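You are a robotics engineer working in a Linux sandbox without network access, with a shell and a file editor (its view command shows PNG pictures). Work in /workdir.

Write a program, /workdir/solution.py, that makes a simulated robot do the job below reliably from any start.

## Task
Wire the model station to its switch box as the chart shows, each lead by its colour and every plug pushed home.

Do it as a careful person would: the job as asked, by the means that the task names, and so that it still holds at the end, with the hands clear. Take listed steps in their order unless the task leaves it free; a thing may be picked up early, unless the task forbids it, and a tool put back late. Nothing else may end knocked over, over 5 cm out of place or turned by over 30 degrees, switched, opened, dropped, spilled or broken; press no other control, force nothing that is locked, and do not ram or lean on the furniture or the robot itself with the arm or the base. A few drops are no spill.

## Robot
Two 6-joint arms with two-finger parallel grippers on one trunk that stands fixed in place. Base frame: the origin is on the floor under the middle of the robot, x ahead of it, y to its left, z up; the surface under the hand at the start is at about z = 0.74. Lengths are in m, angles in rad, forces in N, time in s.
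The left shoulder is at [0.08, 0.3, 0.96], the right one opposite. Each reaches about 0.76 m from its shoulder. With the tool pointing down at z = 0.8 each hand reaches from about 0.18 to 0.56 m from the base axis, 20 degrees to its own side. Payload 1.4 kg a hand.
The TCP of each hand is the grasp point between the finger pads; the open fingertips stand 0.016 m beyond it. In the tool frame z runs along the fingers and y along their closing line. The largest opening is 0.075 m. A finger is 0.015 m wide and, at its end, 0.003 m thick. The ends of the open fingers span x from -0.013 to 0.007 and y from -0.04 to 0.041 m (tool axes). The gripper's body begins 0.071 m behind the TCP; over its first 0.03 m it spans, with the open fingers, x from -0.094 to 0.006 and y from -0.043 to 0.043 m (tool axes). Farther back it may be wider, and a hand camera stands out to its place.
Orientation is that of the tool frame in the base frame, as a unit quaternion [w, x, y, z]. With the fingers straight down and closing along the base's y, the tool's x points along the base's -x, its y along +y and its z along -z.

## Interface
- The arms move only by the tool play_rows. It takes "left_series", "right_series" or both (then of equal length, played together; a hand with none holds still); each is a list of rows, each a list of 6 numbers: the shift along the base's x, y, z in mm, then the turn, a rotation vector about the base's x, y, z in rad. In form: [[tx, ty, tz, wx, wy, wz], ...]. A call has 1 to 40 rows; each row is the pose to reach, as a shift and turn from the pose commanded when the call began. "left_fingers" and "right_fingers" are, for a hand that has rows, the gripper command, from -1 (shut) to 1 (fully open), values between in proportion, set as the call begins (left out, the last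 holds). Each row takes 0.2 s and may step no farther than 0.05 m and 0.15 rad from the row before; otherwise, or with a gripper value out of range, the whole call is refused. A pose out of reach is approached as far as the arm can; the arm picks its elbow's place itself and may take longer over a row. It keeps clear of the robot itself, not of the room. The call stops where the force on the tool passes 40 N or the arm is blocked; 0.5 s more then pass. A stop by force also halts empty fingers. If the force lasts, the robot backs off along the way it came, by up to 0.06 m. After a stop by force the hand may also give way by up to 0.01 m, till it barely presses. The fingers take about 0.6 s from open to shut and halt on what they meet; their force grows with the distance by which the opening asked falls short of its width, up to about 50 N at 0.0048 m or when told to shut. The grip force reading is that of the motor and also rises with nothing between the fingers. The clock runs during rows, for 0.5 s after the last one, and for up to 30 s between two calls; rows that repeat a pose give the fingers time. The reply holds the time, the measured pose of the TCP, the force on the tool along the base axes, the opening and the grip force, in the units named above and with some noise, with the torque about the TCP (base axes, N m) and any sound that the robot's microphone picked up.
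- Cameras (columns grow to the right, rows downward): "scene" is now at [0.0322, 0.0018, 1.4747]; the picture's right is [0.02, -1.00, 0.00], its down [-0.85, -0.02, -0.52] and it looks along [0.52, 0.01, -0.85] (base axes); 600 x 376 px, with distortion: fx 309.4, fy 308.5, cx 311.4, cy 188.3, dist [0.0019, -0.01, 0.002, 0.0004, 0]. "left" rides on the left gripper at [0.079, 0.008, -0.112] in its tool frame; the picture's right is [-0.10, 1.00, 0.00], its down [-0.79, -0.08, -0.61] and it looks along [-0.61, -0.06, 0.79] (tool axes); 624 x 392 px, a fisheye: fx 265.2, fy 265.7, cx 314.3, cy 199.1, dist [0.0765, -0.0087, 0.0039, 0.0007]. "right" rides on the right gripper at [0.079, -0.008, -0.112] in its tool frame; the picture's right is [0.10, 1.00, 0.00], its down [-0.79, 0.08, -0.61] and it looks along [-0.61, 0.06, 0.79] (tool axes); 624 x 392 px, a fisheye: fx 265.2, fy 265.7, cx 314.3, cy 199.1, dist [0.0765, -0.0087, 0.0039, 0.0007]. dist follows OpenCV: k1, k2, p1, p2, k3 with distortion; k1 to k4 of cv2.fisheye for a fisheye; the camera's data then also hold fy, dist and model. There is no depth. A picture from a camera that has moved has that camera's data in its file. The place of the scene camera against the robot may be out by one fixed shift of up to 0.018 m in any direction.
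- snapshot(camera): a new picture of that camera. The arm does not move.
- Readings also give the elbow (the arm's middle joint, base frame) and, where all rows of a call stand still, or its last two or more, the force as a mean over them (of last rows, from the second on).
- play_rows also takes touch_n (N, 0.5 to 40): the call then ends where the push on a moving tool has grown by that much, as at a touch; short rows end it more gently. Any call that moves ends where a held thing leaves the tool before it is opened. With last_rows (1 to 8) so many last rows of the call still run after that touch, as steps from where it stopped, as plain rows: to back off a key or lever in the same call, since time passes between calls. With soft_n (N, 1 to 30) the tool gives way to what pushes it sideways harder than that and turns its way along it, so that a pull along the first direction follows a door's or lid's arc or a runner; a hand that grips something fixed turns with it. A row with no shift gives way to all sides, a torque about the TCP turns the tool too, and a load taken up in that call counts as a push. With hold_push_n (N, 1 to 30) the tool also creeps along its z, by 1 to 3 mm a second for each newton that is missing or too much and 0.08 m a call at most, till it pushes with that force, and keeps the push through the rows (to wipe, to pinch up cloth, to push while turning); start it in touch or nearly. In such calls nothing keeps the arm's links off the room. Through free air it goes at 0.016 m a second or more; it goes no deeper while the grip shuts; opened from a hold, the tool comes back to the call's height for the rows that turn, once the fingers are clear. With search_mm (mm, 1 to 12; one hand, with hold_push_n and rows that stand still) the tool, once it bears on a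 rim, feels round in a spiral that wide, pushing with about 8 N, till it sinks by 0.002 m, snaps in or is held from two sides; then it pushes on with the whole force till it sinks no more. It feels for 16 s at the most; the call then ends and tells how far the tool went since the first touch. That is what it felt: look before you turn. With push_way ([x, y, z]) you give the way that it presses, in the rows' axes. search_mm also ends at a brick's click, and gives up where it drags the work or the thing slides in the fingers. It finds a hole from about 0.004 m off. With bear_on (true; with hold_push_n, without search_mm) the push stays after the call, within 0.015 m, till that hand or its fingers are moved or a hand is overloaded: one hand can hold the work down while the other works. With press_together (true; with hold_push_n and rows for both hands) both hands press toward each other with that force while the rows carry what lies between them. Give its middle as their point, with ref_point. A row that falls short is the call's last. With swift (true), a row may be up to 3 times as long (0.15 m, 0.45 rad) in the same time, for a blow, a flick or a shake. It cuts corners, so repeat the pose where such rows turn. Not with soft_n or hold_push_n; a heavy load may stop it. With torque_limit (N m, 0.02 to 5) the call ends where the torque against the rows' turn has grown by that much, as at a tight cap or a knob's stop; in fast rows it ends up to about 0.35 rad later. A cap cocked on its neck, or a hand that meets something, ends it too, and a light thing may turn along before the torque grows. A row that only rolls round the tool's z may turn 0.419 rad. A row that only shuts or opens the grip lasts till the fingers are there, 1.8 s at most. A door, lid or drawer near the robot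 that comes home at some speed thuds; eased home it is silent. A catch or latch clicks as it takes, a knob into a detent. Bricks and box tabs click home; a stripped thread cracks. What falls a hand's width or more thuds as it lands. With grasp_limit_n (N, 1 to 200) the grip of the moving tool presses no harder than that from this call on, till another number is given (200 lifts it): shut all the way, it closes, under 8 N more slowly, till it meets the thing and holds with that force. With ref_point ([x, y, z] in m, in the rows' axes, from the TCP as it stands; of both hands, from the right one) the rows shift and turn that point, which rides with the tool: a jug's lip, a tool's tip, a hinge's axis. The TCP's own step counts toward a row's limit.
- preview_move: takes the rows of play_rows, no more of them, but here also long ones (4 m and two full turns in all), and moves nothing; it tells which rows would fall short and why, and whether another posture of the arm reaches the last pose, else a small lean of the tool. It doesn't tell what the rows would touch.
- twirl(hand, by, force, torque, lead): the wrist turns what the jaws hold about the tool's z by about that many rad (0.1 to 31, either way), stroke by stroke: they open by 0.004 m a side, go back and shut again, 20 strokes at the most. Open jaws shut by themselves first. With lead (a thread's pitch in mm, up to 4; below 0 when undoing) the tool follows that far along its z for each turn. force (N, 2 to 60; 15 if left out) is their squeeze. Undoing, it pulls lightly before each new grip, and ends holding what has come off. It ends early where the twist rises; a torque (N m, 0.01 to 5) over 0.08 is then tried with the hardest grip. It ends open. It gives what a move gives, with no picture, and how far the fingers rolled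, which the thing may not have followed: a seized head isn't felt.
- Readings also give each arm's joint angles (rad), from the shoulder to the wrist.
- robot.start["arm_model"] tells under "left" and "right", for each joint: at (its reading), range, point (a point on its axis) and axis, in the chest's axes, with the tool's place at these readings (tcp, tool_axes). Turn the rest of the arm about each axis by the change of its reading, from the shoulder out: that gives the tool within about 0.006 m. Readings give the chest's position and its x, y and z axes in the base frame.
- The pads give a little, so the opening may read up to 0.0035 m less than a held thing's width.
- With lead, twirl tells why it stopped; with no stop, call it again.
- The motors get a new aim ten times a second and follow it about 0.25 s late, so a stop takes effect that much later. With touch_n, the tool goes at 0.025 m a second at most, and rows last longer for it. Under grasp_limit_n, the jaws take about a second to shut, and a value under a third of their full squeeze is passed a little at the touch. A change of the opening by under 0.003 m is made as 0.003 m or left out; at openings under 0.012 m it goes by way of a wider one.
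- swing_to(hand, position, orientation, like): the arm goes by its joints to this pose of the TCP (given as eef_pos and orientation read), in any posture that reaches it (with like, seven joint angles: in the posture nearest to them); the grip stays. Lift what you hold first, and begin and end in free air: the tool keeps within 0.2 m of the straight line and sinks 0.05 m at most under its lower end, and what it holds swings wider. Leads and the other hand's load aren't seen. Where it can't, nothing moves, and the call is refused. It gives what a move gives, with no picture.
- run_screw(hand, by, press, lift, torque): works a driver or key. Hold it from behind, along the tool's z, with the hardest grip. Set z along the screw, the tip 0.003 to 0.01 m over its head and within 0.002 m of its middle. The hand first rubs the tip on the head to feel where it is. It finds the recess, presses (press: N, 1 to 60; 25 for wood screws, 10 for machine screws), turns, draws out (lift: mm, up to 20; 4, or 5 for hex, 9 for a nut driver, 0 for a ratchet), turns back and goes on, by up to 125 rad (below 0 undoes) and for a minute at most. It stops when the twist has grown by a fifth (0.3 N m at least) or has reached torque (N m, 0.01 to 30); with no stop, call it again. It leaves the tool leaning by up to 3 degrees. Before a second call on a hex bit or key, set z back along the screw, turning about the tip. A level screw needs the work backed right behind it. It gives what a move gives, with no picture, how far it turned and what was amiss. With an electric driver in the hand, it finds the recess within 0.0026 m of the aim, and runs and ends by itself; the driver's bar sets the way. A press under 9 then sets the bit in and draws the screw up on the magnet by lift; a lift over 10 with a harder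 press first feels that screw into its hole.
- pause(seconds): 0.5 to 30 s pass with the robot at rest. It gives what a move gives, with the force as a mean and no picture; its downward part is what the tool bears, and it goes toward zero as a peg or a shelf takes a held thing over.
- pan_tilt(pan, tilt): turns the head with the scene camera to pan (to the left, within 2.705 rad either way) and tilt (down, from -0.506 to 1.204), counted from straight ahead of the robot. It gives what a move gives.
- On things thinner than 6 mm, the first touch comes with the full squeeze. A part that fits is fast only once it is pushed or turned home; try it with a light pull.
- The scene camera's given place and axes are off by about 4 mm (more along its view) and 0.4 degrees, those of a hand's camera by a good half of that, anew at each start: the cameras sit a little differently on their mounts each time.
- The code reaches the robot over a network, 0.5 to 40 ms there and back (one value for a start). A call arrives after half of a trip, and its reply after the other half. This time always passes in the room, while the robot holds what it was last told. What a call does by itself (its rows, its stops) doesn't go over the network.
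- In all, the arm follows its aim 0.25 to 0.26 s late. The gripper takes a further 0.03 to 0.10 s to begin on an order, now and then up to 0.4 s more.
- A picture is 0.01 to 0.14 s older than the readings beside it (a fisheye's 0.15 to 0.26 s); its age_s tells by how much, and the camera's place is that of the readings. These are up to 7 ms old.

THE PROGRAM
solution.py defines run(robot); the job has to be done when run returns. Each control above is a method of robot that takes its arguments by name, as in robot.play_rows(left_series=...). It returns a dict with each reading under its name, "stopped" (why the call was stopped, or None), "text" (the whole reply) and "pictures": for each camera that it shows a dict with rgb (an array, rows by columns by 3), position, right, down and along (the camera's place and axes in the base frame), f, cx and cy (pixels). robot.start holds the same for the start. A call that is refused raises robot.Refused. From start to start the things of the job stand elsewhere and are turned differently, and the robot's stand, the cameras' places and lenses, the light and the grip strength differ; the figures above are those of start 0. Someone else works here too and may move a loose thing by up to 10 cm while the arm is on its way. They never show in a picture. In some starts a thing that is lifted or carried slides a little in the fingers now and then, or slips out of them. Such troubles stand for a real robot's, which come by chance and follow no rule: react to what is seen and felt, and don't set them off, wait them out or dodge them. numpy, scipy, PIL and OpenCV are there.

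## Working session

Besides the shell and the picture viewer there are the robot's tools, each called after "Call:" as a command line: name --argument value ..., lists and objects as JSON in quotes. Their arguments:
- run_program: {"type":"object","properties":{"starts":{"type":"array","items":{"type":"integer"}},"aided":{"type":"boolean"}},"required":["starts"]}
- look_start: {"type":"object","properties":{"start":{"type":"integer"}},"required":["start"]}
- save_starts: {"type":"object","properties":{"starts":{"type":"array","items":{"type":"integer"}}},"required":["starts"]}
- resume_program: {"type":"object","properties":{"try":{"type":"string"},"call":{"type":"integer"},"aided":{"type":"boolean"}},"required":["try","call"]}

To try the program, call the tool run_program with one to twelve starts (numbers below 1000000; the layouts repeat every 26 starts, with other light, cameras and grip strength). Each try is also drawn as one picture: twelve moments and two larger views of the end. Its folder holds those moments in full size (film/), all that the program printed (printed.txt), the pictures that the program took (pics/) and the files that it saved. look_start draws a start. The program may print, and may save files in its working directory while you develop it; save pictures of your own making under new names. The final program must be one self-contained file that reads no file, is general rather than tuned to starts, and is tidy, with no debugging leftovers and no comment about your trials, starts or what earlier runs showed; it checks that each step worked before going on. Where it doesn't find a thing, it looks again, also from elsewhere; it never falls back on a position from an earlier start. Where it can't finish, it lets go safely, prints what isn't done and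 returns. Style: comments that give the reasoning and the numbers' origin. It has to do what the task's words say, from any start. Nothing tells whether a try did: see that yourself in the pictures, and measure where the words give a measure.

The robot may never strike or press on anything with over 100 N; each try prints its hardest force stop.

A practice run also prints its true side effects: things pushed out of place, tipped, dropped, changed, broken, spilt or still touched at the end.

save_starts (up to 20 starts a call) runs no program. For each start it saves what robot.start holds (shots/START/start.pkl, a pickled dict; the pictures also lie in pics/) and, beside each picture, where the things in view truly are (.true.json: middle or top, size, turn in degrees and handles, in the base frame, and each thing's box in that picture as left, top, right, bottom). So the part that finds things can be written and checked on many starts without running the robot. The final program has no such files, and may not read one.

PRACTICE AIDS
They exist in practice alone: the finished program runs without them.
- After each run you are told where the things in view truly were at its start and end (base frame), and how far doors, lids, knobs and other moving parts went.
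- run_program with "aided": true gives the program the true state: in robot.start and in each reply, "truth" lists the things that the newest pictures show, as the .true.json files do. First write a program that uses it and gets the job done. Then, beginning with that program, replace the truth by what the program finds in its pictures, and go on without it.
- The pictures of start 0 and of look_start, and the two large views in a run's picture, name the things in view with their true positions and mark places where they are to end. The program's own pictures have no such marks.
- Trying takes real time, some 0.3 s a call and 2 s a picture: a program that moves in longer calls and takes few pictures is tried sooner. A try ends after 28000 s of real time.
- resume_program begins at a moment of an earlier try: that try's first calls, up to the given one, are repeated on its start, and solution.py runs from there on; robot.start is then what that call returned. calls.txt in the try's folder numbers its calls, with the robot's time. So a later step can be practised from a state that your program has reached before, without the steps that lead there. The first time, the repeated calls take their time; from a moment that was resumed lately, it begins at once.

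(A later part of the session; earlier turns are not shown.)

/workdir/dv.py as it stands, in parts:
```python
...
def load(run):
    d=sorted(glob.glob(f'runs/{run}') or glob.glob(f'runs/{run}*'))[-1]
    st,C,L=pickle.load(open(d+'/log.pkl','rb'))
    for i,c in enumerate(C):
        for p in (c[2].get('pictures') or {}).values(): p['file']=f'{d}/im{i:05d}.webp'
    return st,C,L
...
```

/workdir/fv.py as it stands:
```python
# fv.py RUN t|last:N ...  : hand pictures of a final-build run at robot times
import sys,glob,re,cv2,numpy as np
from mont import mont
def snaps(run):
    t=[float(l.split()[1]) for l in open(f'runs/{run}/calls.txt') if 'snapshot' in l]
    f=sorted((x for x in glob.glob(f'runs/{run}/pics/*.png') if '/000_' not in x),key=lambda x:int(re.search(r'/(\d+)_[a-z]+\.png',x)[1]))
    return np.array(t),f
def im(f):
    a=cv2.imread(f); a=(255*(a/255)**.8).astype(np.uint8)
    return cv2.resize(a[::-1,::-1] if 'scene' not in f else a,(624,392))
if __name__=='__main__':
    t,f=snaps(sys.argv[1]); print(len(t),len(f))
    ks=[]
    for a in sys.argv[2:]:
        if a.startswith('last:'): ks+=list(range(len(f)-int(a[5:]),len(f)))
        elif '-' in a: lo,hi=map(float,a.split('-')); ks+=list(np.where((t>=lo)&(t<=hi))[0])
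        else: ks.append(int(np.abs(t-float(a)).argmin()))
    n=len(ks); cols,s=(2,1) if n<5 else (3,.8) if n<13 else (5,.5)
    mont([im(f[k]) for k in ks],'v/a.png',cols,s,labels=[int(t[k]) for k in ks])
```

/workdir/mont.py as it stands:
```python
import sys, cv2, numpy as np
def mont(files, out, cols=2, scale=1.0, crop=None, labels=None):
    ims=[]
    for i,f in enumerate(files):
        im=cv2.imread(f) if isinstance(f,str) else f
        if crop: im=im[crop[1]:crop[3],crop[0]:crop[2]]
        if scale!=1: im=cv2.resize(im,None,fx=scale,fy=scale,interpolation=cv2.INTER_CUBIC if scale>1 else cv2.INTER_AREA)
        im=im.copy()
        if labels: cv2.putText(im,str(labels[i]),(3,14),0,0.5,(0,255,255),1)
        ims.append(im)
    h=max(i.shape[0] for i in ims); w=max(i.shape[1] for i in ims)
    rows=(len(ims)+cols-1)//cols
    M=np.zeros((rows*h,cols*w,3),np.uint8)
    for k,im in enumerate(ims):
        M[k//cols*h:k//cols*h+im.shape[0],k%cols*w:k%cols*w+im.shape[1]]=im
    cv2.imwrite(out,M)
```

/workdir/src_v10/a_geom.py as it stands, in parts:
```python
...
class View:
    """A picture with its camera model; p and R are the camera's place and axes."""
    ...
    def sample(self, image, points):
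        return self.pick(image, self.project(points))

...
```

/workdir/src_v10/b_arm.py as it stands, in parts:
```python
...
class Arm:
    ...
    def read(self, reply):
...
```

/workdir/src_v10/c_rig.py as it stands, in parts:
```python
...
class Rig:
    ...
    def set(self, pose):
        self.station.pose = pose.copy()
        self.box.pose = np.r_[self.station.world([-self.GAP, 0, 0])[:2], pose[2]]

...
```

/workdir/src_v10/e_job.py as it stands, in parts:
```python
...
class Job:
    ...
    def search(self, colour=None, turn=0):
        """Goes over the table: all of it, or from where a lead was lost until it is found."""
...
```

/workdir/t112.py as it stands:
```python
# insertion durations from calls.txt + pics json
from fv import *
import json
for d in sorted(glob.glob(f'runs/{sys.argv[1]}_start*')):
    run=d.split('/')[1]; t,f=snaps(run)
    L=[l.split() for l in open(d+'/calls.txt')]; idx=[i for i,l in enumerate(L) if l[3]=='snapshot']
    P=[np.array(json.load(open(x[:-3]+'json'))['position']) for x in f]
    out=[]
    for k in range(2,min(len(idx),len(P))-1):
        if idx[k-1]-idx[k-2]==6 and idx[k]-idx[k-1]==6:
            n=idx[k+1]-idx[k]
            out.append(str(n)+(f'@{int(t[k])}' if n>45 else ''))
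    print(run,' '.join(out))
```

```bash
cd /workdir && sed -n 760,1000p src/e_job.py
```

```text
        HELD(self, arm, view, colour, held, "touch")
        # Held only by the very edge of its body, a plug tips over when it is pushed.
        ahead = np.cross(FINGER[3] - FINGER[1], held.at(-BODY) - FINGER[1])[1] > 0  # of the fingers' sloping fronts
        if ahead or (held.nose - socket.held.nose) @ held.axis > 0.007:
            raise Setback("the plug has slid in the fingers")
        socket.update(held)
        face = socket.tip()[0]
        arm.go([socket.pose(-0.01, aside)], step=0.008)
        return face

    def find_hole(self, grip, socket, face):
        """Pokes where the hole most likely is, ruling out each place where the pin meets the face."""
        arm = socket.arm
        places = np.stack(np.meshgrid(*[np.arange(-0.007, 0.0071, 0.0005)] * 2), -1)
        # The pin is placed to about 1.3 mm, now and then worse, and less well in height.
        belief = sum(share * np.exp(-((places / spread) ** 2).sum(-1) / 2)
                     for share, spread in ((1, [0.0011, 0.0015]), (0.15, [0.002, 0.005])))
        for poke in range(14):
            aim = places.reshape(-1, 2)[cv2.GaussianBlur(belief, (0, 0), 2).argmax()]
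            for depth in (-0.008, -0.0065, -0.005):
                arm.step(*socket.pose(depth, *aim))
            self.check_grip(grip)
            if not poke:
                self.look(arm)
            for depth in (-0.004, -0.0028, -0.0016, -0.0004):
                arm.step(*socket.pose(depth, *aim))
            lead, landed = arm.lead, socket.tip()
            arm.step(*socket.pose(0.0015, *aim))
            arm.lead = lead
            socket.press(5, 0.002, *aim)
            first = socket.tip()  # DEV
            if socket.tip()[0] > face + 0.001:
                socket.press(8, socket.tip()[0] + 0.002, *socket.tip()[1:])
            NOTE("poke", aim * 1000, landed * 1000, first * 1000, socket.tip() * 1000, face * 1000, arm.force)
            if socket.tip()[0] > face + 0.004:
                return
            # The hole's funnel would have caught the pin within 1.4 mm.
            belief *= 1 - 0.9 * np.exp(-(np.linalg.norm(places - landed[1:], axis=-1) / 0.0014) ** 4)
            arm.go([socket.pose(-0.012, *aim)], step=0.008)
        raise Setback("the pin does not find the hole")

    def push(self, place, socket):
        """Pushes ever harder until the plug snaps, then once more. Returns the force at which it did, or None.

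        A straight plug snaps at about 11 N. What it takes beyond that is the friction of a pin that is askew by a
        degree or two, which rocking takes away.
        """
        arm, centre = socket.arm, socket.tip()[1:]
        forces = [*range(14, socket.strength - 1, 3), socket.strength]
        for force, rock in [(11, 0)] + [(force, rock) for force in forces for rock in (0, rad(3))]:
            socket.press(force, min(socket.tip()[0] + 0.002, PIN + 0.001), *centre, rock=rock)
            NOTE("push", force, socket.strength, socket.tip() * 1000, arm.force, arm.sounds, "rock" * bool(rock))
            if "snap" in arm.sounds:
                self.snapped.add(place)
                socket.press(min(force + 4, socket.strength), PIN + 0.001, *centre)
                break
        socket.ease()
        NOTE("eased", socket.tip() * 1000, arm.gap, arm.sounds, round(socket.headroom() * 1000, 1))
        snapped, arm.sounds = "snap" in arm.sounds, ""
        return force if snapped else None

    def fresh_grip(self, arm, target):
        """The Socket for an arm that grips a plug which already stands in it; None if it cannot."""
        sockets = (Socket(arm, Grip(arm, rad(tilt), direct=True).held(), target) for tilt in TILTS)
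        return next((socket for socket in sockets if socket.usable), None)

    def regrip(self, socket, depth):
        """Grips a plug afresh that stands in its socket, which lets it line itself up with the hole."""
        arm, target = socket.arm, socket.target
        arm.grip(0.02)
        arm.settle(*socket.pose(depth))
        arm.grip(0)
        self.check_grip(Grip(arm, 0))
        socket.held = Plug(target.at(depth - PIN), target.axis).seen_from(*arm.pose())

    def push_home(self, place, socket):
        """Pushes a plug home whose pin is in the hole, and lets go of it there whatever happens.

        A plug that is held askew goes hard, and fingers too near its nose meet the face first. Either can leave it
        short, for the snap comes up to 2 mm before the end: both call for a new grip and a second push.
        """
        arm = socket.arm
        self.seated.add(place)
        self.unsure.add(place)
        try:
            force = self.push(place, socket)
            again = (not force or force > 14 or socket.headroom() < 0.002) and self.fresh_grip(arm, socket.target)
            if again:
                self.regrip(again, min(socket.tip()[0], PIN - 0.001))
                self.push(place, again)
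            if place in self.snapped:  # one that has stayed home does not snap a second time
                self.unsure.discard(place)
        except Setback as setback:
            self.report(setback, place)
            arm.play([arm.q])
        self.let_go(arm)

    def insert(self, grip, place, socket):
        arm, (colour, end) = grip.arm, place
        # 15 mm aside, the plug's rim shows against the plain face and not against the gold ring.
        aside = 0.015 * (arm.sign if (3 - WIRING[colour][end]) * arm.sign < 3 else -arm.sign)
        self.carry(grip, colour, *socket.pose(-STANDOFF, aside), 0.085 + 0.02 * end)
        self.look(arm)
        socket.target = self.home(*place)
        arm.sounds = ""
        try:
            self.find_hole(grip, socket, self.feel_plug(colour, socket, aside))
        except Setback:
            socket.back_off()
            raise
        self.push_home(place, socket)

    def take_at(self, place, out):
        """Grips a plug that stands out of its socket, with the stronger arm. Returns None if none is there."""
        sockets = [self.fresh_grip(arm, self.home(*place)) for arm in self.arms]
        socket = max(filter(None, sockets), key=lambda socket: socket.strength, default=None)
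        if socket is None:
            raise Setback("the socket is out of reach")
        arm = socket.arm
        p, R = socket.pose(PIN - out)
        self.travel(arm, p + 0.03 * UP, R, opening=0.022)
        self.look(arm)
        for height in (0.022, 0.016, 0.01, 0.004):
            arm.step(p + height * UP, R)
        arm.sounds = ""
        try:
            self.regrip(socket, PIN - out)
        except Setback:
            empty = arm.shut and arm.gap < 0.006  # a cord at the most
            self.let_go(arm)
            if empty:
                return None
            raise
        return socket

    def handle(self, place, colour, plug, grip):
        """A plug goes into its socket, or to a better place."""
        arm, awkward = grip.arm, self.awkward(colour, plug)
        twins = [other for other in self.free_plugs(colour) if other is not plug]
        NOTE("grip", place, colour, arm.side, grip.part, grip.margin, np.degrees([grip.tilt, grip.lean, grip.skew]), grip.direct, plug.middle, round(np.degrees(plug.yaw)), [round(min(c, 99)) for c in plug.crowding.values()], "hoist" * bool(awkward and grip.direct))
        try:
            held = self.pick(colour, plug, grip)
            self.loose[colour] = []
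            if grip.direct:
                try:
                    socket, twin = Socket(arm, held, self.home(*place)), (twins + [plug])[0]
                    if not socket.usable:
                        raise Setback("the socket is out of this grip's reach")
                    if awkward:
                        twin = self.hoist(grip, colour, twin, *socket.pose(-0.026, 0, 0.07))
                    self.insert(grip, place, socket)
                    self.lost_at[colour] = self.dragged(colour, twin).middle
                    return
                except Setback as setback:
                    if arm.gap < 0.0097:
                        grip.part = "pin"  # it has slid in the fingers, but may still be carried to a good place
                    self.check_grip(grip)
                    self.report(setback, place)
                    self.failures.append((plug.middle, grip))
            elif arm.gap < 0.001:  # should the plug stay where it is, another grip will be tried
                self.failures.append((plug.middle, grip))
            elif self.setbacks[colour, 0] and any(np.linalg.norm(twin.middle - plug.middle) < 0.025 for twin in twins):
                # Plugs that have stayed together when one was moved are on a twisted cord.
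                end = self.home(colour, 0).at(-0.06) + 0.07 * UP
                twins = [self.hoist(grip, colour, twins[0], end, tool_axes(0, grip.tilt))]
            self.lay_down(grip, colour, plug, twins, place[0])
            self.setbacks[place] += colour == place[0] and not grip.direct  # so that this cannot go on for ever
        except Setback:
            self.failures.append((plug.middle, grip))
            raise

    # ------------------------------------------------------------ the whole job

    def report(self, setback, place=None):
        if place:
            self.setbacks[place] += 1
        print(f"!{len(self.robot.calls)} {place and place[0] + str(place[1])}: {setback}")  # DEV
        print(f"{describe(place)}: {setback}" if place else setback)

    def recover(self, place):
        """Looks for a plug that is neither home nor in the list."""
        colour, turn = place[0], 40 * (self.setbacks[place] % 2)
        self.searched[colour] = self.handled
        self.search(colour, turn)
        if not self.found(colour):
            out = self.standing_out(self.overlook(self.home(*place).middle, turn), *place)
            socket = None if out is None else self.take_at(place, out)
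            if socket:
                self.push_home(place, socket)
            elif not self.loose[colour]:
                raise Setback("no free plug in sight")

    def advance(self, place):
        """One step toward filling a socket: look, move another lead's plug out of the way, or take a plug."""
        colour = place[0]
        if place in self.unsure:
            return self.check(place)
        if not self.loose[colour] or not self.found(colour) and self.searched.get(colour) != self.handled:
            return self.recover(place)
        obstacles = [(other, plug) for other in WIRING if other != colour and self.cleared[other] < 3
                     for plug in self.free_plugs(other) if plug.score > SURE and self.under_loop(colour, plug)]
        options = [(*self.plan(other, plug, False), other, plug) for other, plug in obstacles]
        # One that is hard to take is better left where it is.
        options = [option for option in options if option[0] < RELAY + 6] or [
            (*self.plan(colour, plug), colour, plug) for plug in self.free_plugs(colour)]
        NOTE("options", [(o[2], round(o[0], 1)) for o in options])
        _, grip, other, plug = min(options, key=lambda option: option[0])
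        if grip is None:
            self.loose[colour] = []
            raise Setback("the plug cannot be reached")
        if plug.seen < self.handled and self.looks < 3:
            plug.seen, self.looks = self.handled, self.looks + 1
            return self.survey(plug.middle)
        self.looks = 0
        self.cleared[other] += other != colour
        self.handle(place, other, plug, grip)
        if other != colour:
            self.survey(plug.middle)

    def check(self, place):
        """Looks at a plug that is taken to be home, from several sides if need be, and sees to it if it is not."""
        self.checks[place] += 1
        colour, home, outs, empty, socket = place[0], self.home(*place), [], False, None
        for turn in (0, 45, -25):
            view = self.overlook(home.middle, turn)
            out = self.standing_out(view, *place)
            if out is not None and out < HOME and place in self.snapped:
                self.unsure.discard(place)
                return
            outs += [] if out is None else [out]
            empty = empty or self.shows_empty(view, place)
        if outs or place in self.unsure and not empty:
            self.unsure.add(place)
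            socket, empty = self.take_at(place, np.median(outs) if outs else 0.003), True
            if socket and (outs or place in self.snapped):
                return self.push_home(place, socket)
        if empty and not outs:
            for places in (self.seated, self.snapped, self.unsure):
                places.discard(place)
            self.checks[place], self.lost_at[colour] = 0, home.middle
            if socket:  # neither heard nor seen to go in, it only leans on the face
```

```bash
cd /workdir; sed -n 1000,1070p src/e_job.py; python fv.py 028_start184 330-580
```

```text
            if socket:  # neither heard nor seen to go in, it only leans on the face
                self.handled += 1
                socket.back_off()
                grip = Grip(socket.arm, socket.tilt, direct=True)
                self.lay_down(grip, colour, lying(home.middle, home.yaw), [], colour)
            raise Setback("the plug is not in its socket")

    def attempt(self, step, *arguments, place=None):
        """Runs a step and tells whether it went through; whatever goes wrong in it, the hands end empty and clear."""
        try:
            step(*arguments)
            return True
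        except (Setback, self.robot.Refused) as setback:
            self.report(setback, place)
        for arm in self.arms:
            for _ in range(2):
                try:
                    self.withdraw(arm)
                    break
                except (Setback, self.robot.Refused) as setback:
                    self.report(setback)
        return False

    def wire(self):
        self.setbacks = dict.fromkeys(ORDER, 0)
        while max(arm.reply["time_s"] for arm in self.arms) < PATIENCE:
            todo = [(colour, end) for colour, end in ORDER
                    if self.open_ends(colour)[:1] == [end] and self.setbacks[colour, end] < 11
                    or (colour, end) in self.unsure and self.checks[colour, end] < 2]
            if not todo:
                break
            # A plug that gives much trouble waits for the others, which may be what is in its way.
            place = min(todo, key=lambda place: self.setbacks[place] > 6)
            self.attempt(self.advance, place, place=place)

    def inspect(self):
        """Looks at every plug once more, since handling the others may have drawn it out."""
        doubts = sorted(self.seated, key=lambda place: self.home(*place).nose[1])
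        while doubts:
            place = doubts.pop(0)
            if place not in self.unsure:
                view = self.overlook(self.home(*place).middle)
                outs = {other: self.standing_out(view, *other) for other in [place] + doubts
                        if np.linalg.norm(self.home(*other).middle - self.home(*place).middle) < 0.12}
                fine = {other for other, out in outs.items() if out is not None and out < HOME} - self.unsure
                doubts = [other for other in doubts if other not in fine]
                if place in fine:
                    continue
            self.attempt(self.check, place, place=place)

    def run(self):
        if any(self.attempt(self.calibrate) for _ in range(3)):
            self.attempt(self.search)
            for _ in range(4):
                self.wire()
                if self.attempt(self.inspect) and len(self.seated - self.unsure) == len(ORDER):
                    break
        for arm in self.arms * 2:
            self.attempt(self.park, arm)
        print("!seated", len(self.seated), "unsure", self.unsure, "missing", set(ORDER) - self.seated, self.handled, len(self.robot.calls))  # DEV
        missing = [describe(place) for place in ORDER if place not in self.seated - self.unsure]
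        print("Not done: " + "; ".join(missing) if missing else "All plugs are home.")


def run(robot):
    Job(robot).run()
141 141
```

View /workdir/v/a.png

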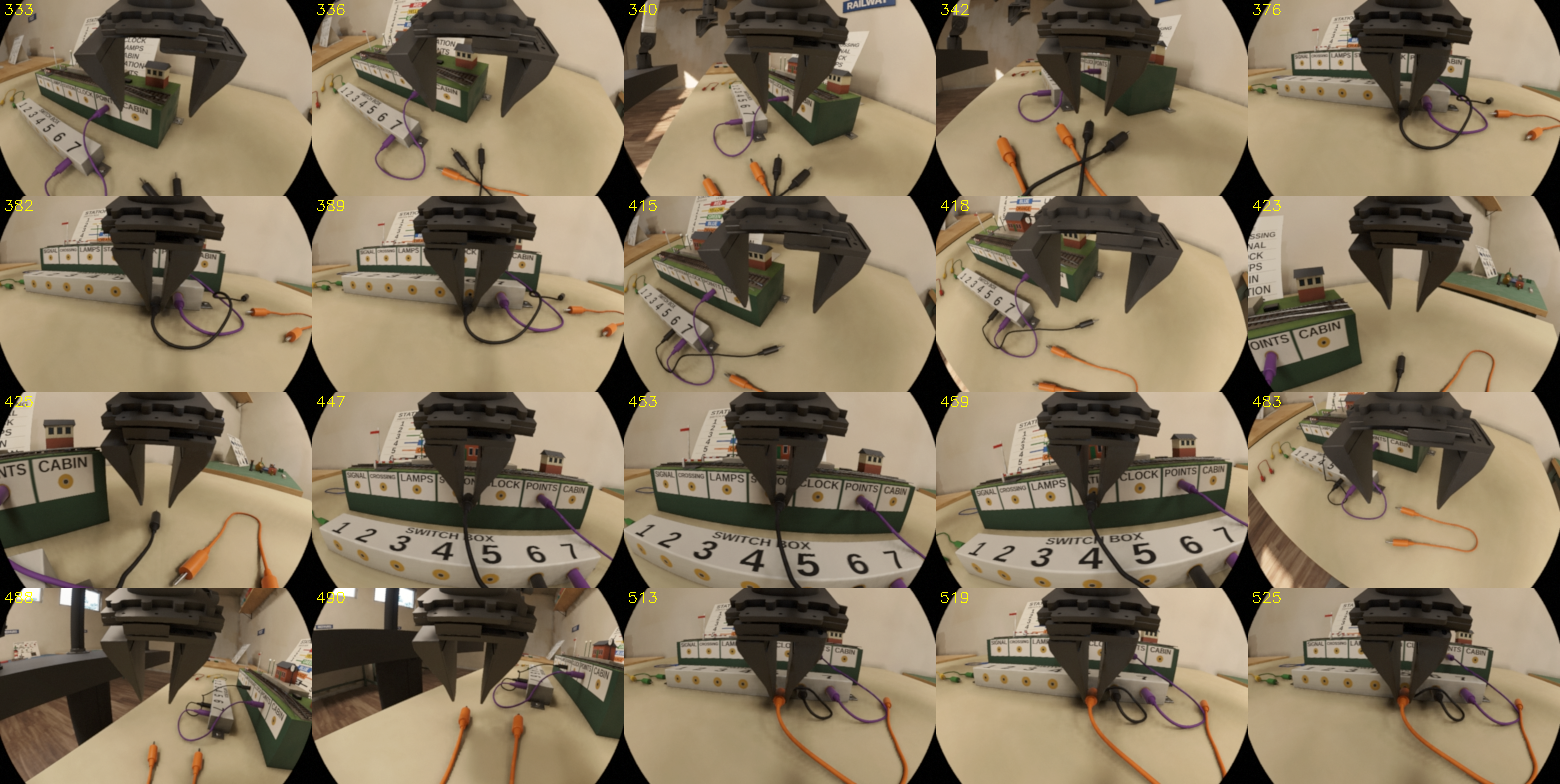

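```bash
cd /workdir && python t112.py 024 | grep 176; cat fh.py; python fv.py 028_start184 483 488 513 519 525 560 && cp v/a.png v/c.png && python fv.py 024_start176 last:30
```

```text
024_start176 15 14 105@333 14 46@566 16 26 16 36 16 160@1067 16 14 33 36
# fh.py RUN:t ... : the three insertion pictures ending at time t, zoomed on the fingers
from fv import *
ims=[];labs=[]
for a in sys.argv[1:]:
    run,tt=a.split(':'); run=run.replace('_','_start'); t,f=snaps(run); k=int(np.abs(t-float(tt)).argmin())
    for j in (k-1,k):
        c=im(f[j])[130:270,235:385]
        ims.append(cv2.resize((255*(c/255)**.75).astype(np.uint8),None,fx=2.6,fy=2.6,interpolation=cv2.INTER_CUBIC)); labs.append(f'{run[9:]}:{int(t[j])}')
mont(ims,'v/b.png',4,1,labels=labs)
141 141
143 143
```

View /workdir/v/c.png

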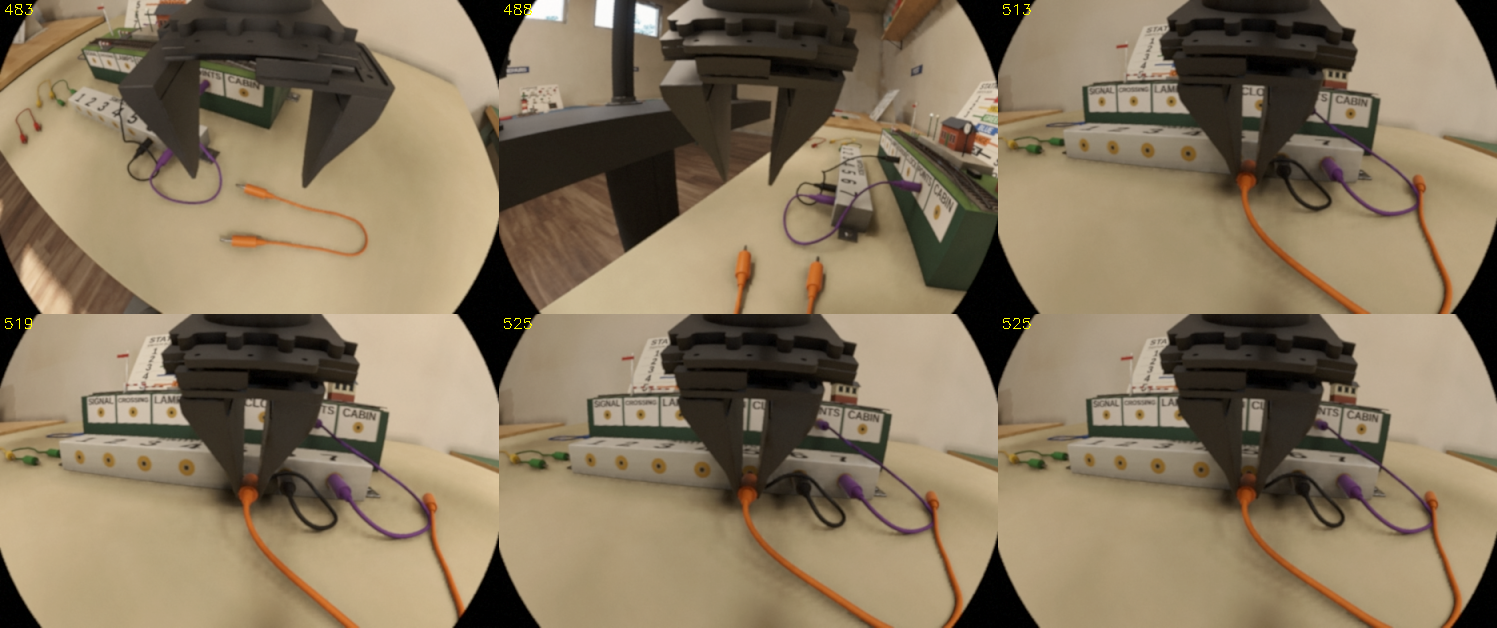

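View /workdir/v/a.png

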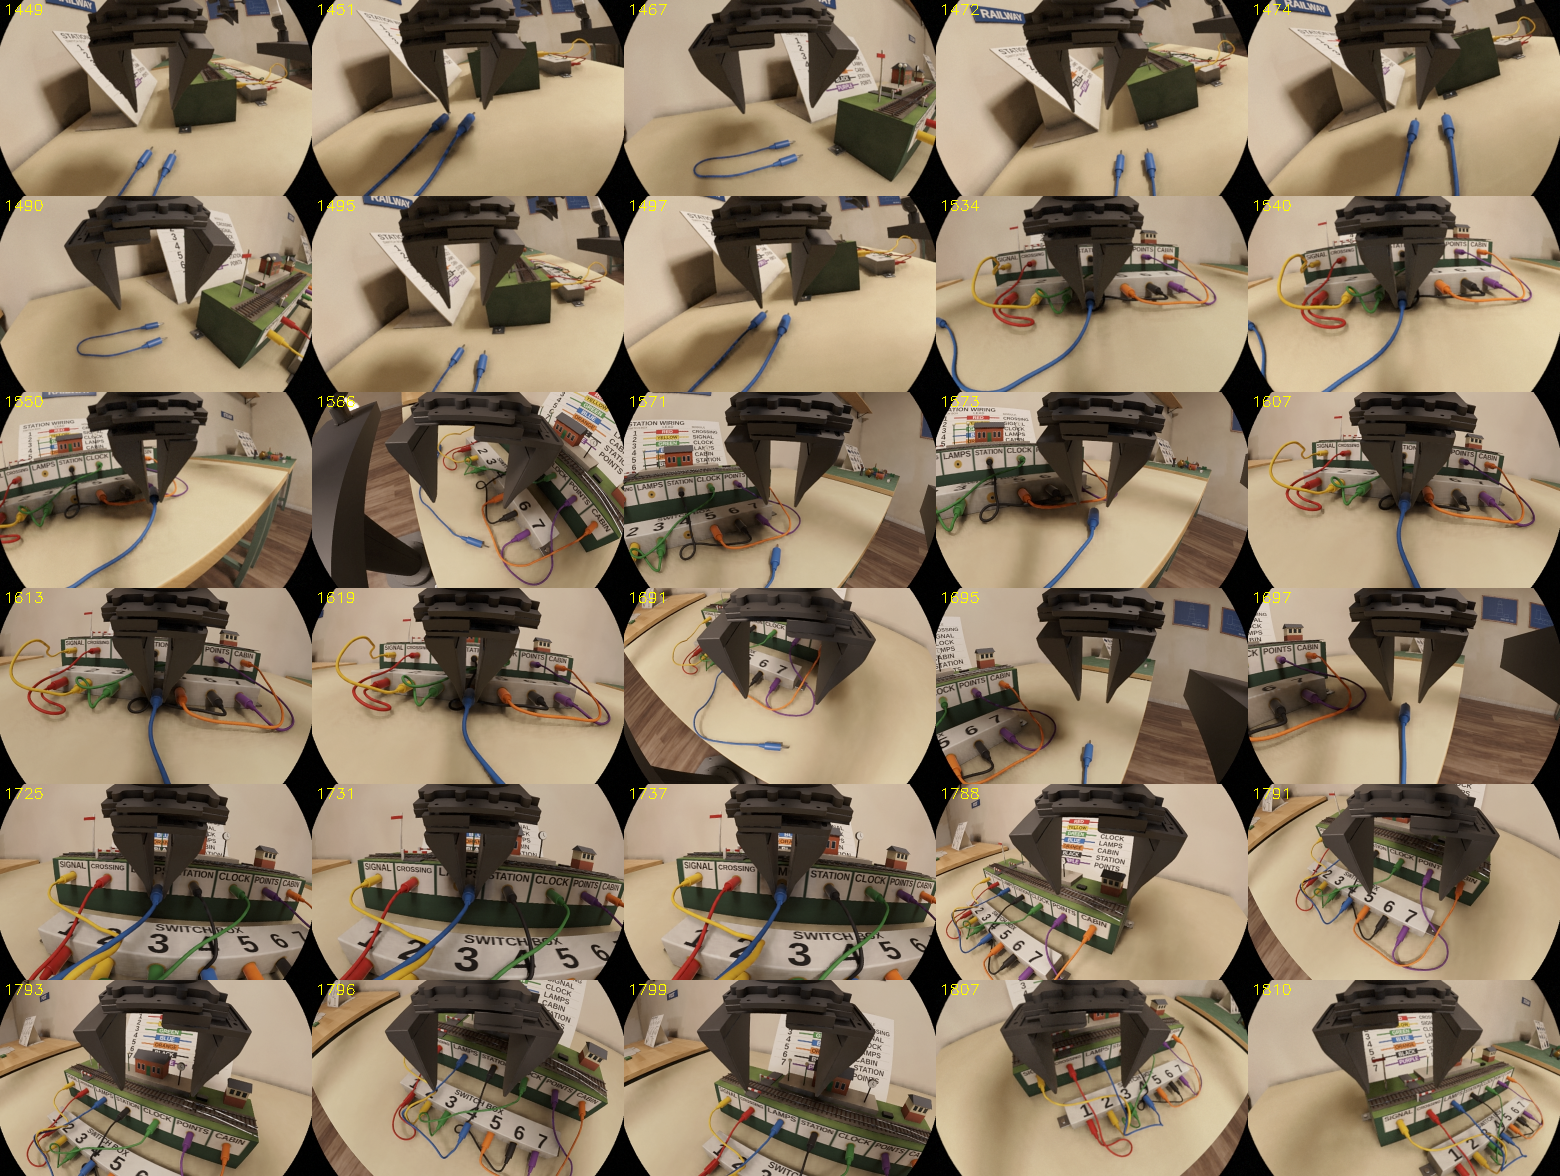

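```bash
cd /workdir && cat mont.py; sed -n 1,128p src/a_geom.py | grep -n "class View" -A62; ls runs | grep -E "^02[0-8]" | tr '\n' ' '
```

```text
import sys, cv2, numpy as np
def mont(files, out, cols=2, scale=1.0, crop=None, labels=None):
    ims=[]
    for i,f in enumerate(files):
        im=cv2.imread(f) if isinstance(f,str) else f
        if crop: im=im[crop[1]:crop[3],crop[0]:crop[2]]
        if scale!=1: im=cv2.resize(im,None,fx=scale,fy=scale,interpolation=cv2.INTER_CUBIC if scale>1 else cv2.INTER_AREA)
        im=im.copy()
        if labels: cv2.putText(im,str(labels[i]),(3,14),0,0.5,(0,255,255),1)
        ims.append(im)
    h=max(i.shape[0] for i in ims); w=max(i.shape[1] for i in ims)
    rows=(len(ims)+cols-1)//cols
    M=np.zeros((rows*h,cols*w,3),np.uint8)
    for k,im in enumerate(ims):
        M[k//cols*h:k//cols*h+im.shape[0],k%cols*w:k%cols*w+im.shape[1]]=im
    cv2.imwrite(out,M)
73:class View:
74-    """A picture with its camera model; p and R are the camera's place and axes."""
75-
76-    def __init__(self, picture):
77-        self.rgb = np.asarray(picture["rgb"], np.float32)
78-        # Red and blue are enough to tell gold, white, green and black apart.
79-        self.tone = np.ascontiguousarray(self.rgb[..., ::2])
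80-        self.given_p = np.array(picture["position"], float)
81-        self.given_R = squared_up([picture["right"], picture["down"], picture["along"]])
82-        self.p, self.R = self.given_p, self.given_R
83-        self.f = np.array([picture["f"], picture.get("fy", picture["f"])])
84-        self.c = np.array([picture["cx"], picture["cy"]])
85-        self.k = np.array(picture.get("dist", np.zeros(5)), float)
86-        self.fisheye = picture.get("model") == "fisheye"
87-        self.free = np.ones(self.rgb.shape[:2], np.uint8)  # pixels that the robot does not cover
88-        if self.fisheye:
89-            rows, cols = np.indices(self.free.shape)
90-            self.free[np.hypot(cols - self.c[0], rows - self.c[1]) > 1.19 * self.f[0]] = 0  # black beyond the lens
91-        self.maps = {}
92-
93-    def project(self, points):
94-        x, y, z = np.moveaxis((np.asarray(points, float) - self.p) @ self.R, -1, 0)
95-        k = self.k
96-        if self.fisheye:
97-            r = np.hypot(x, y) + 1e-12
98-            t = np.minimum(np.arctan2(r, z), 1.6)
99-            t2 = t * t
100-            s = t * (1 + t2 * (k[0] + t2 * (k[1] + t2 * (k[2] + t2 * k[3])))) / r
101-            return np.stack([x * s, y * s], -1) * self.f + self.c
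102-        z = np.maximum(z, 0.6 * np.hypot(x, y) + 1e-9)  # the lens model folds back far outside the picture
103-        x, y = x / z, y / z
104-        r2 = x * x + y * y
105-        s = 1 + r2 * (k[0] + r2 * (k[1] + r2 * k[4]))
106-        return np.stack([x * s + 2 * k[2] * x * y + k[3] * (r2 + 2 * x * x),
107-                         y * s + k[2] * (r2 + 2 * y * y) + 2 * k[3] * x * y], -1) * self.f + self.c
108-
109-    @staticmethod
110-    def pick(image, uv):
111-        uv = np.asarray(uv, np.float32)
112-        grid = uv.reshape(-1, uv.shape[-2] if uv.ndim > 2 else 1, 2)
113-        values = cv2.remap(image, grid, None, cv2.INTER_LINEAR)
114-        return values.reshape(uv.shape[:-1] + image.shape[2:])
115-
116-    def sample(self, image, points):
117-        return self.pick(image, self.project(points))
118-
119-    def sees(self, points):
120-        return self.sample(self.free, points) > 0
121-
122-    def cover(self, corners, margin):
123-        """Marks the outline of a convex solid, grown by margin pixels, as hidden."""
124-        hull = cv2.convexHull(np.round(self.project(corners)).astype(np.int32))
125-        cv2.fillConvexPoly(self.free, hull, 0)
126-        if margin:
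127-            cv2.polylines(self.free, [hull], True, 0, 2 * margin)
128-
020_start27 020_start31 020_start32 020_start33 020_start35 020_start37 020_start38 020_start54 020_start60 020_start68 020_start71 020_start73 021_start15 021_start20 021_start22 021_start23 021_start24 021_start25 021_start39 021_start58 021_start70 021_start83 021_start94 021_start97 022_start104 022_start107 022_start109 022_start110 022_start112 022_start114 022_start120 022_start121 022_start123 022_start127 022_start128 022_start129 023_start131 023_start132 023_start134 023_start137 023_start139 023_start141 023_start142 023_start143 023_start144 023_start145 023_start148 023_start151 024_start159 024_start162 024_start164 024_start166 024_start169 024_start172 024_start175 024_start176 024_start177 024_start178 024_start179 024_start181 026_start176 027_start159 028_start182 028_start183 028_start184 028_start185 028_start186 028_start187 028_start189 028_start191 028_start193 028_start202 028_start203 028_start207 
```

```bash
cd /workdir && ls shots | tr '\n' ' '; ls shots/2/pics; python - <<'E'
import json,glob
d=json.load(open(glob.glob('shots/2/pics/*scene*.true.json')[0])); print(str(d)[:600])
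E
ls runs/023_start131 runs/023_start131/pics | head -20; grep -m3 -n " rig" runs/023_start131/dev.txt; grep -n "class Unit" -A45 src/c_rig.py | head -80
```

```text
0 1 10 11 12 13 14 15 16 164 17 172 175 176 18 19 2 20 21 22 23 24 25 3 4 5 6 7 8 9 000_left.json
000_left.png
000_left.true.json
000_right.json
000_right.png
000_right.true.json
000_scene.json
000_scene.png
000_scene.true.json
{'time_s': 0.0, 'things': [{'name': 'red lead', 'centre': [0.337, 0.412, 0.743], 'corners': [[0.306, 0.349, 0.746], [0.346, 0.343, 0.746], [0.361, 0.463, 0.742], [0.332, 0.468, 0.742]], 'top_z': 0.746, 'box': [140, 255, 189, 282]}, {'name': 'red plug', 'centre': [0.302, 0.327, 0.746], 'size': [0.012, 0.012, 0.05], 'yaw': 164.0, 'tilt': 90, 'foot_top_z': [0.74, 0.753], 'box': [181, 279, 200, 288]}, {'name': 'red plug', 'centre': [0.342, 0.32, 0.746], 'size': [0.012, 0.012, 0.05], 'yaw': -4.0, 'tilt': 90, 'foot_top_z': [0.74, 0.753], 'box': [189, 265, 208, 272]}, {'name': 'yellow lead', 'centre'
runs/023_start131:
calls.txt
dev.txt
film
film.png
im00003.webp
im00005.webp
im00007.webp
im00009.webp
im00011.webp
im00013.webp
im00015.webp
im00018.webp
im00020.webp
im00022.webp
im00024.webp
im00026.webp
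im00028.webp
im00030.webp
im00032.webp
1:4 rig [0.5300 0.0096 0.0000] 0.9168
8:19 cal right 1 (22 22 0.2924)
9:21 cal right 2 (20 20 0.2748)
7:class Unit:
8-    """The station or the box. pose is x, y and yaw of the foot of its front's middle; local x leads into it."""
9-
10-    def __init__(self, pitch, socket_z, width, height, depth):
11-        self.pitch, self.socket_z = pitch, socket_z
12-        self.width, self.height, self.depth = width, height, depth
13-        self.pose = np.zeros(3)
14-
15-    def world(self, local, pose=None):
16-        x, y, yaw = self.pose if pose is None else pose
17-        return np.asarray(local, float) @ rotm(yaw * UP).T + [x, y, TABLE]
18-
19-    def local(self, points):
20-        return (np.asarray(points, float) - [*self.pose[:2], TABLE]) @ rotm(self.pose[2] * UP)
21-
22-    def socket(self, k):
23-        """Socket k, counted from the left and from 0."""
24-        return self.world([0, (3 - k) * self.pitch, self.socket_z])
25-
26-    def distance(self, points):
27-        """Of points from the unit's block."""
28-        half = np.array([self.depth, self.width, self.height]) / 2
29-        return np.linalg.norm(np.maximum(np.abs(self.local(points) - half * [1, 0, 1]) - half, 0), axis=-1)
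30-
31-
32-class Face:
33-    """A unit's front or top as a straightened picture, with marks that can be found again."""
34-
35-    RIM = 50   # cells around the face
36-    HALF = 15  # a mark is a patch of 19 mm, enough for a socket's ring
37-
38-    def __init__(self, owner, top=False):
39-        self.owner = owner
40-        rim = self.RIM * CELL
41-        self.across = np.array([0, -CELL, 0])
42-        if top:
43-            self.normal, self.down, tall = UP, np.array([-CELL, 0, 0]), owner.depth
44-            self.origin = np.array([owner.depth + rim, owner.width / 2 + rim, owner.height])
45-        else:
46-            self.normal, self.down, tall = np.array([-1.0, 0, 0]), -CELL * UP, owner.height
47-            self.origin = np.array([0, owner.width / 2 + rim, owner.height + rim])
48-        self.points = lattice(self.origin, self.across, self.down,
49-                              int(owner.width / CELL) + 2 * self.RIM, int(tall / CELL) + 2 * self.RIM)
50-        self.texture, self.marks = None, []
51-        self.total, self.weights = 0.0, 1e-9
52-
```

```bash
cd /workdir && cat dv.py | head -40; cat > t120.py <<'E'
# top-down view of the wired box at the end of each run
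import glob,re,json,sys,cv2,numpy as np
from mont import mont
exec(open('src/a_geom.py').read())
lay={}
for f in glob.glob('runs/0[12]*_start*/dev.txt'):
    m=re.search(r' rig \[(\S+) (\S+)',open(f).read(400))
    if m: lay[int(re.search(r'start(\d+)',f)[1])%26]=(float(m[1]),float(m[2]))
print(len(lay), sorted(set(range(26))-set(lay)))
json.dump(lay,open('lay.json','w'))
for r in ['023_start131','028_start184']:
    print(sorted(glob.glob(f'runs/{r}/pics/*'))[-3:], cv2.imread(glob.glob(f'runs/{r}/film/11_*')[0]).shape)
E
python t120.py
```

```text
import pickle,time,sys,json,glob
from mont import *
for f in ('a_geom','b_arm','c_rig','d_plug','e_job'): exec(open(f'src/{f}.py').read())
exec(open('devlib.py').read())
np.set_printoptions(precision=4,suppress=True,linewidth=200)
def load(run):
    d=sorted(glob.glob(f'runs/{run}') or glob.glob(f'runs/{run}*'))[-1]
    st,C,L=pickle.load(open(d+'/log.pkl','rb'))
    for i,c in enumerate(C):
        for p in (c[2].get('pictures') or {}).values(): p['file']=f'{d}/im{i:05d}.webp'
    return st,C,L
def picture(C,i):
    (c,p),=C[i][2]['pictures'].items()
    return {**p,'rgb':cv2.imread(p['file'])[...,::-1] if p['rgb'] is None else cv2.imdecode(p['rgb'],1)}
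def logview(C,l):
    v=View(picture(C,l[3])); v.p,v.R=l[4],l[5]; v.table=l[8]; v.tag=l[1]; v.hand=l[6]; v.gap=l[7]; v.truth=l[9]; v.state=l[10]
    p,R=v.hand
    for sg in (1,-1): v.cover(((np.vstack([FINGER*[1,0,1],FINGER])+[0,v.gap/2,0])*[1,sg,1])@R.T+p,2)
    v.free[int(0.74*len(v.free)):,125:499]=0
    sort_colours(v,v.table); v.call=l[3]; return v
def zoom(view,pt,s=6,h=30,pts=(),w=None,gamma=.7):
    w=w or h
    c=np.round(view.project(pt)).astype(int)-[w,h]
    im=cv2.copyMakeBorder((255*(view.rgb[...,::-1]/255)**gamma).astype(np.uint8),400,400,400,400,0)
    c=np.clip(c,-390,[600,380])
    im=cv2.resize(im[c[1]+400:c[1]+400+2*h,c[0]+400:c[0]+400+2*w],None,fx=s,fy=s,interpolation=cv2.INTER_CUBIC)
    for e in pts: cv2.circle(im,tuple(np.round((view.project(e)-c+.5)*s-.5).astype(int)),2,(0,255,255),-1)
    return im[::-1,::-1].copy() if view.fisheye else im

COLOURS=['red','yellow','green','blue','orange','black','purple']
def colour_map(v,c): return v.maps[c]
def false(v):
    pal={'red':(255,0,0),'yellow':(255,255,0),'green':(0,200,0),'blue':(0,60,255),'orange':(255,128,0),'purple':(200,0,255),'black':(0,0,0)}
    out=np.full(v.rgb.shape,200.,np.float32)
    for c,p in pal.items(): out+=v.maps[c][...,None]*(np.array(p)-out)
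    return out
def job_at(run,call=1e9):
    st,C,L=load(run)
    g=globals(); exec(open('src/e_job.py').read(),g); g.setdefault('NOTE',lambda *a:None)
    class R_: start=st
26 []
['runs/023_start131/pics/984_left.png', 'runs/023_start131/pics/986_left.json', 'runs/023_start131/pics/986_left.png'] (400, 640, 3)
['runs/028_start184/pics/980_left.png', 'runs/028_start184/pics/986_left.json', 'runs/028_start184/pics/986_left.png'] (400, 640, 3)
```

```bash
cd /workdir && cat > t120.py <<'E'
# top-down view of the wired box at the end of each run
import glob,re,json,sys,cv2,numpy as np
from mont import mont
exec(open('src/a_geom.py').read())
lay=json.load(open('lay.json')); ims=[];labs=[]
for d in sorted(sum([glob.glob(f'runs/{n}_start*') for n in sys.argv[1:]],[])):
    s=int(re.search(r'start(\d+)',d)[1]); x0,y0=lay[str(s%26)]; x0-=0.106
    fs=sorted(glob.glob(d+'/pics/*t.png'),key=lambda x:int(re.search(r'/(\d+)_[a-z]+\.png',x)[1]))[-8:]
    P=np.stack(np.meshgrid(x0+np.arange(0.1,-0.11,-0.0013),y0+np.arange(0.25,-0.25,-0.0013),[0.768],indexing='ij'),-1)[:,:,0]
    core=P[55:130,90:300]
    best=None
    for f in fs:
        j=json.load(open(f[:-3]+'json')); a=cv2.imread(f); j['rgb']=a; v=View(j)
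        c=v.sample(a,core).max(-1)
        sc=(c>90).mean()-1.0*np.linalg.norm(v.p-core.mean((0,1)))
        if best is None or sc>best[0]: best=(sc,v.sample(a,P))
    ims.append((255*(best[1]/255)**.75).astype(np.uint8)); labs.append(s)
mont(ims,'v/a.png',4,1,labels=labs)
E
python t120.py 024 028; cp v/a.png v/c.png; python t120.py 022 023
```

```text
(no output)
```

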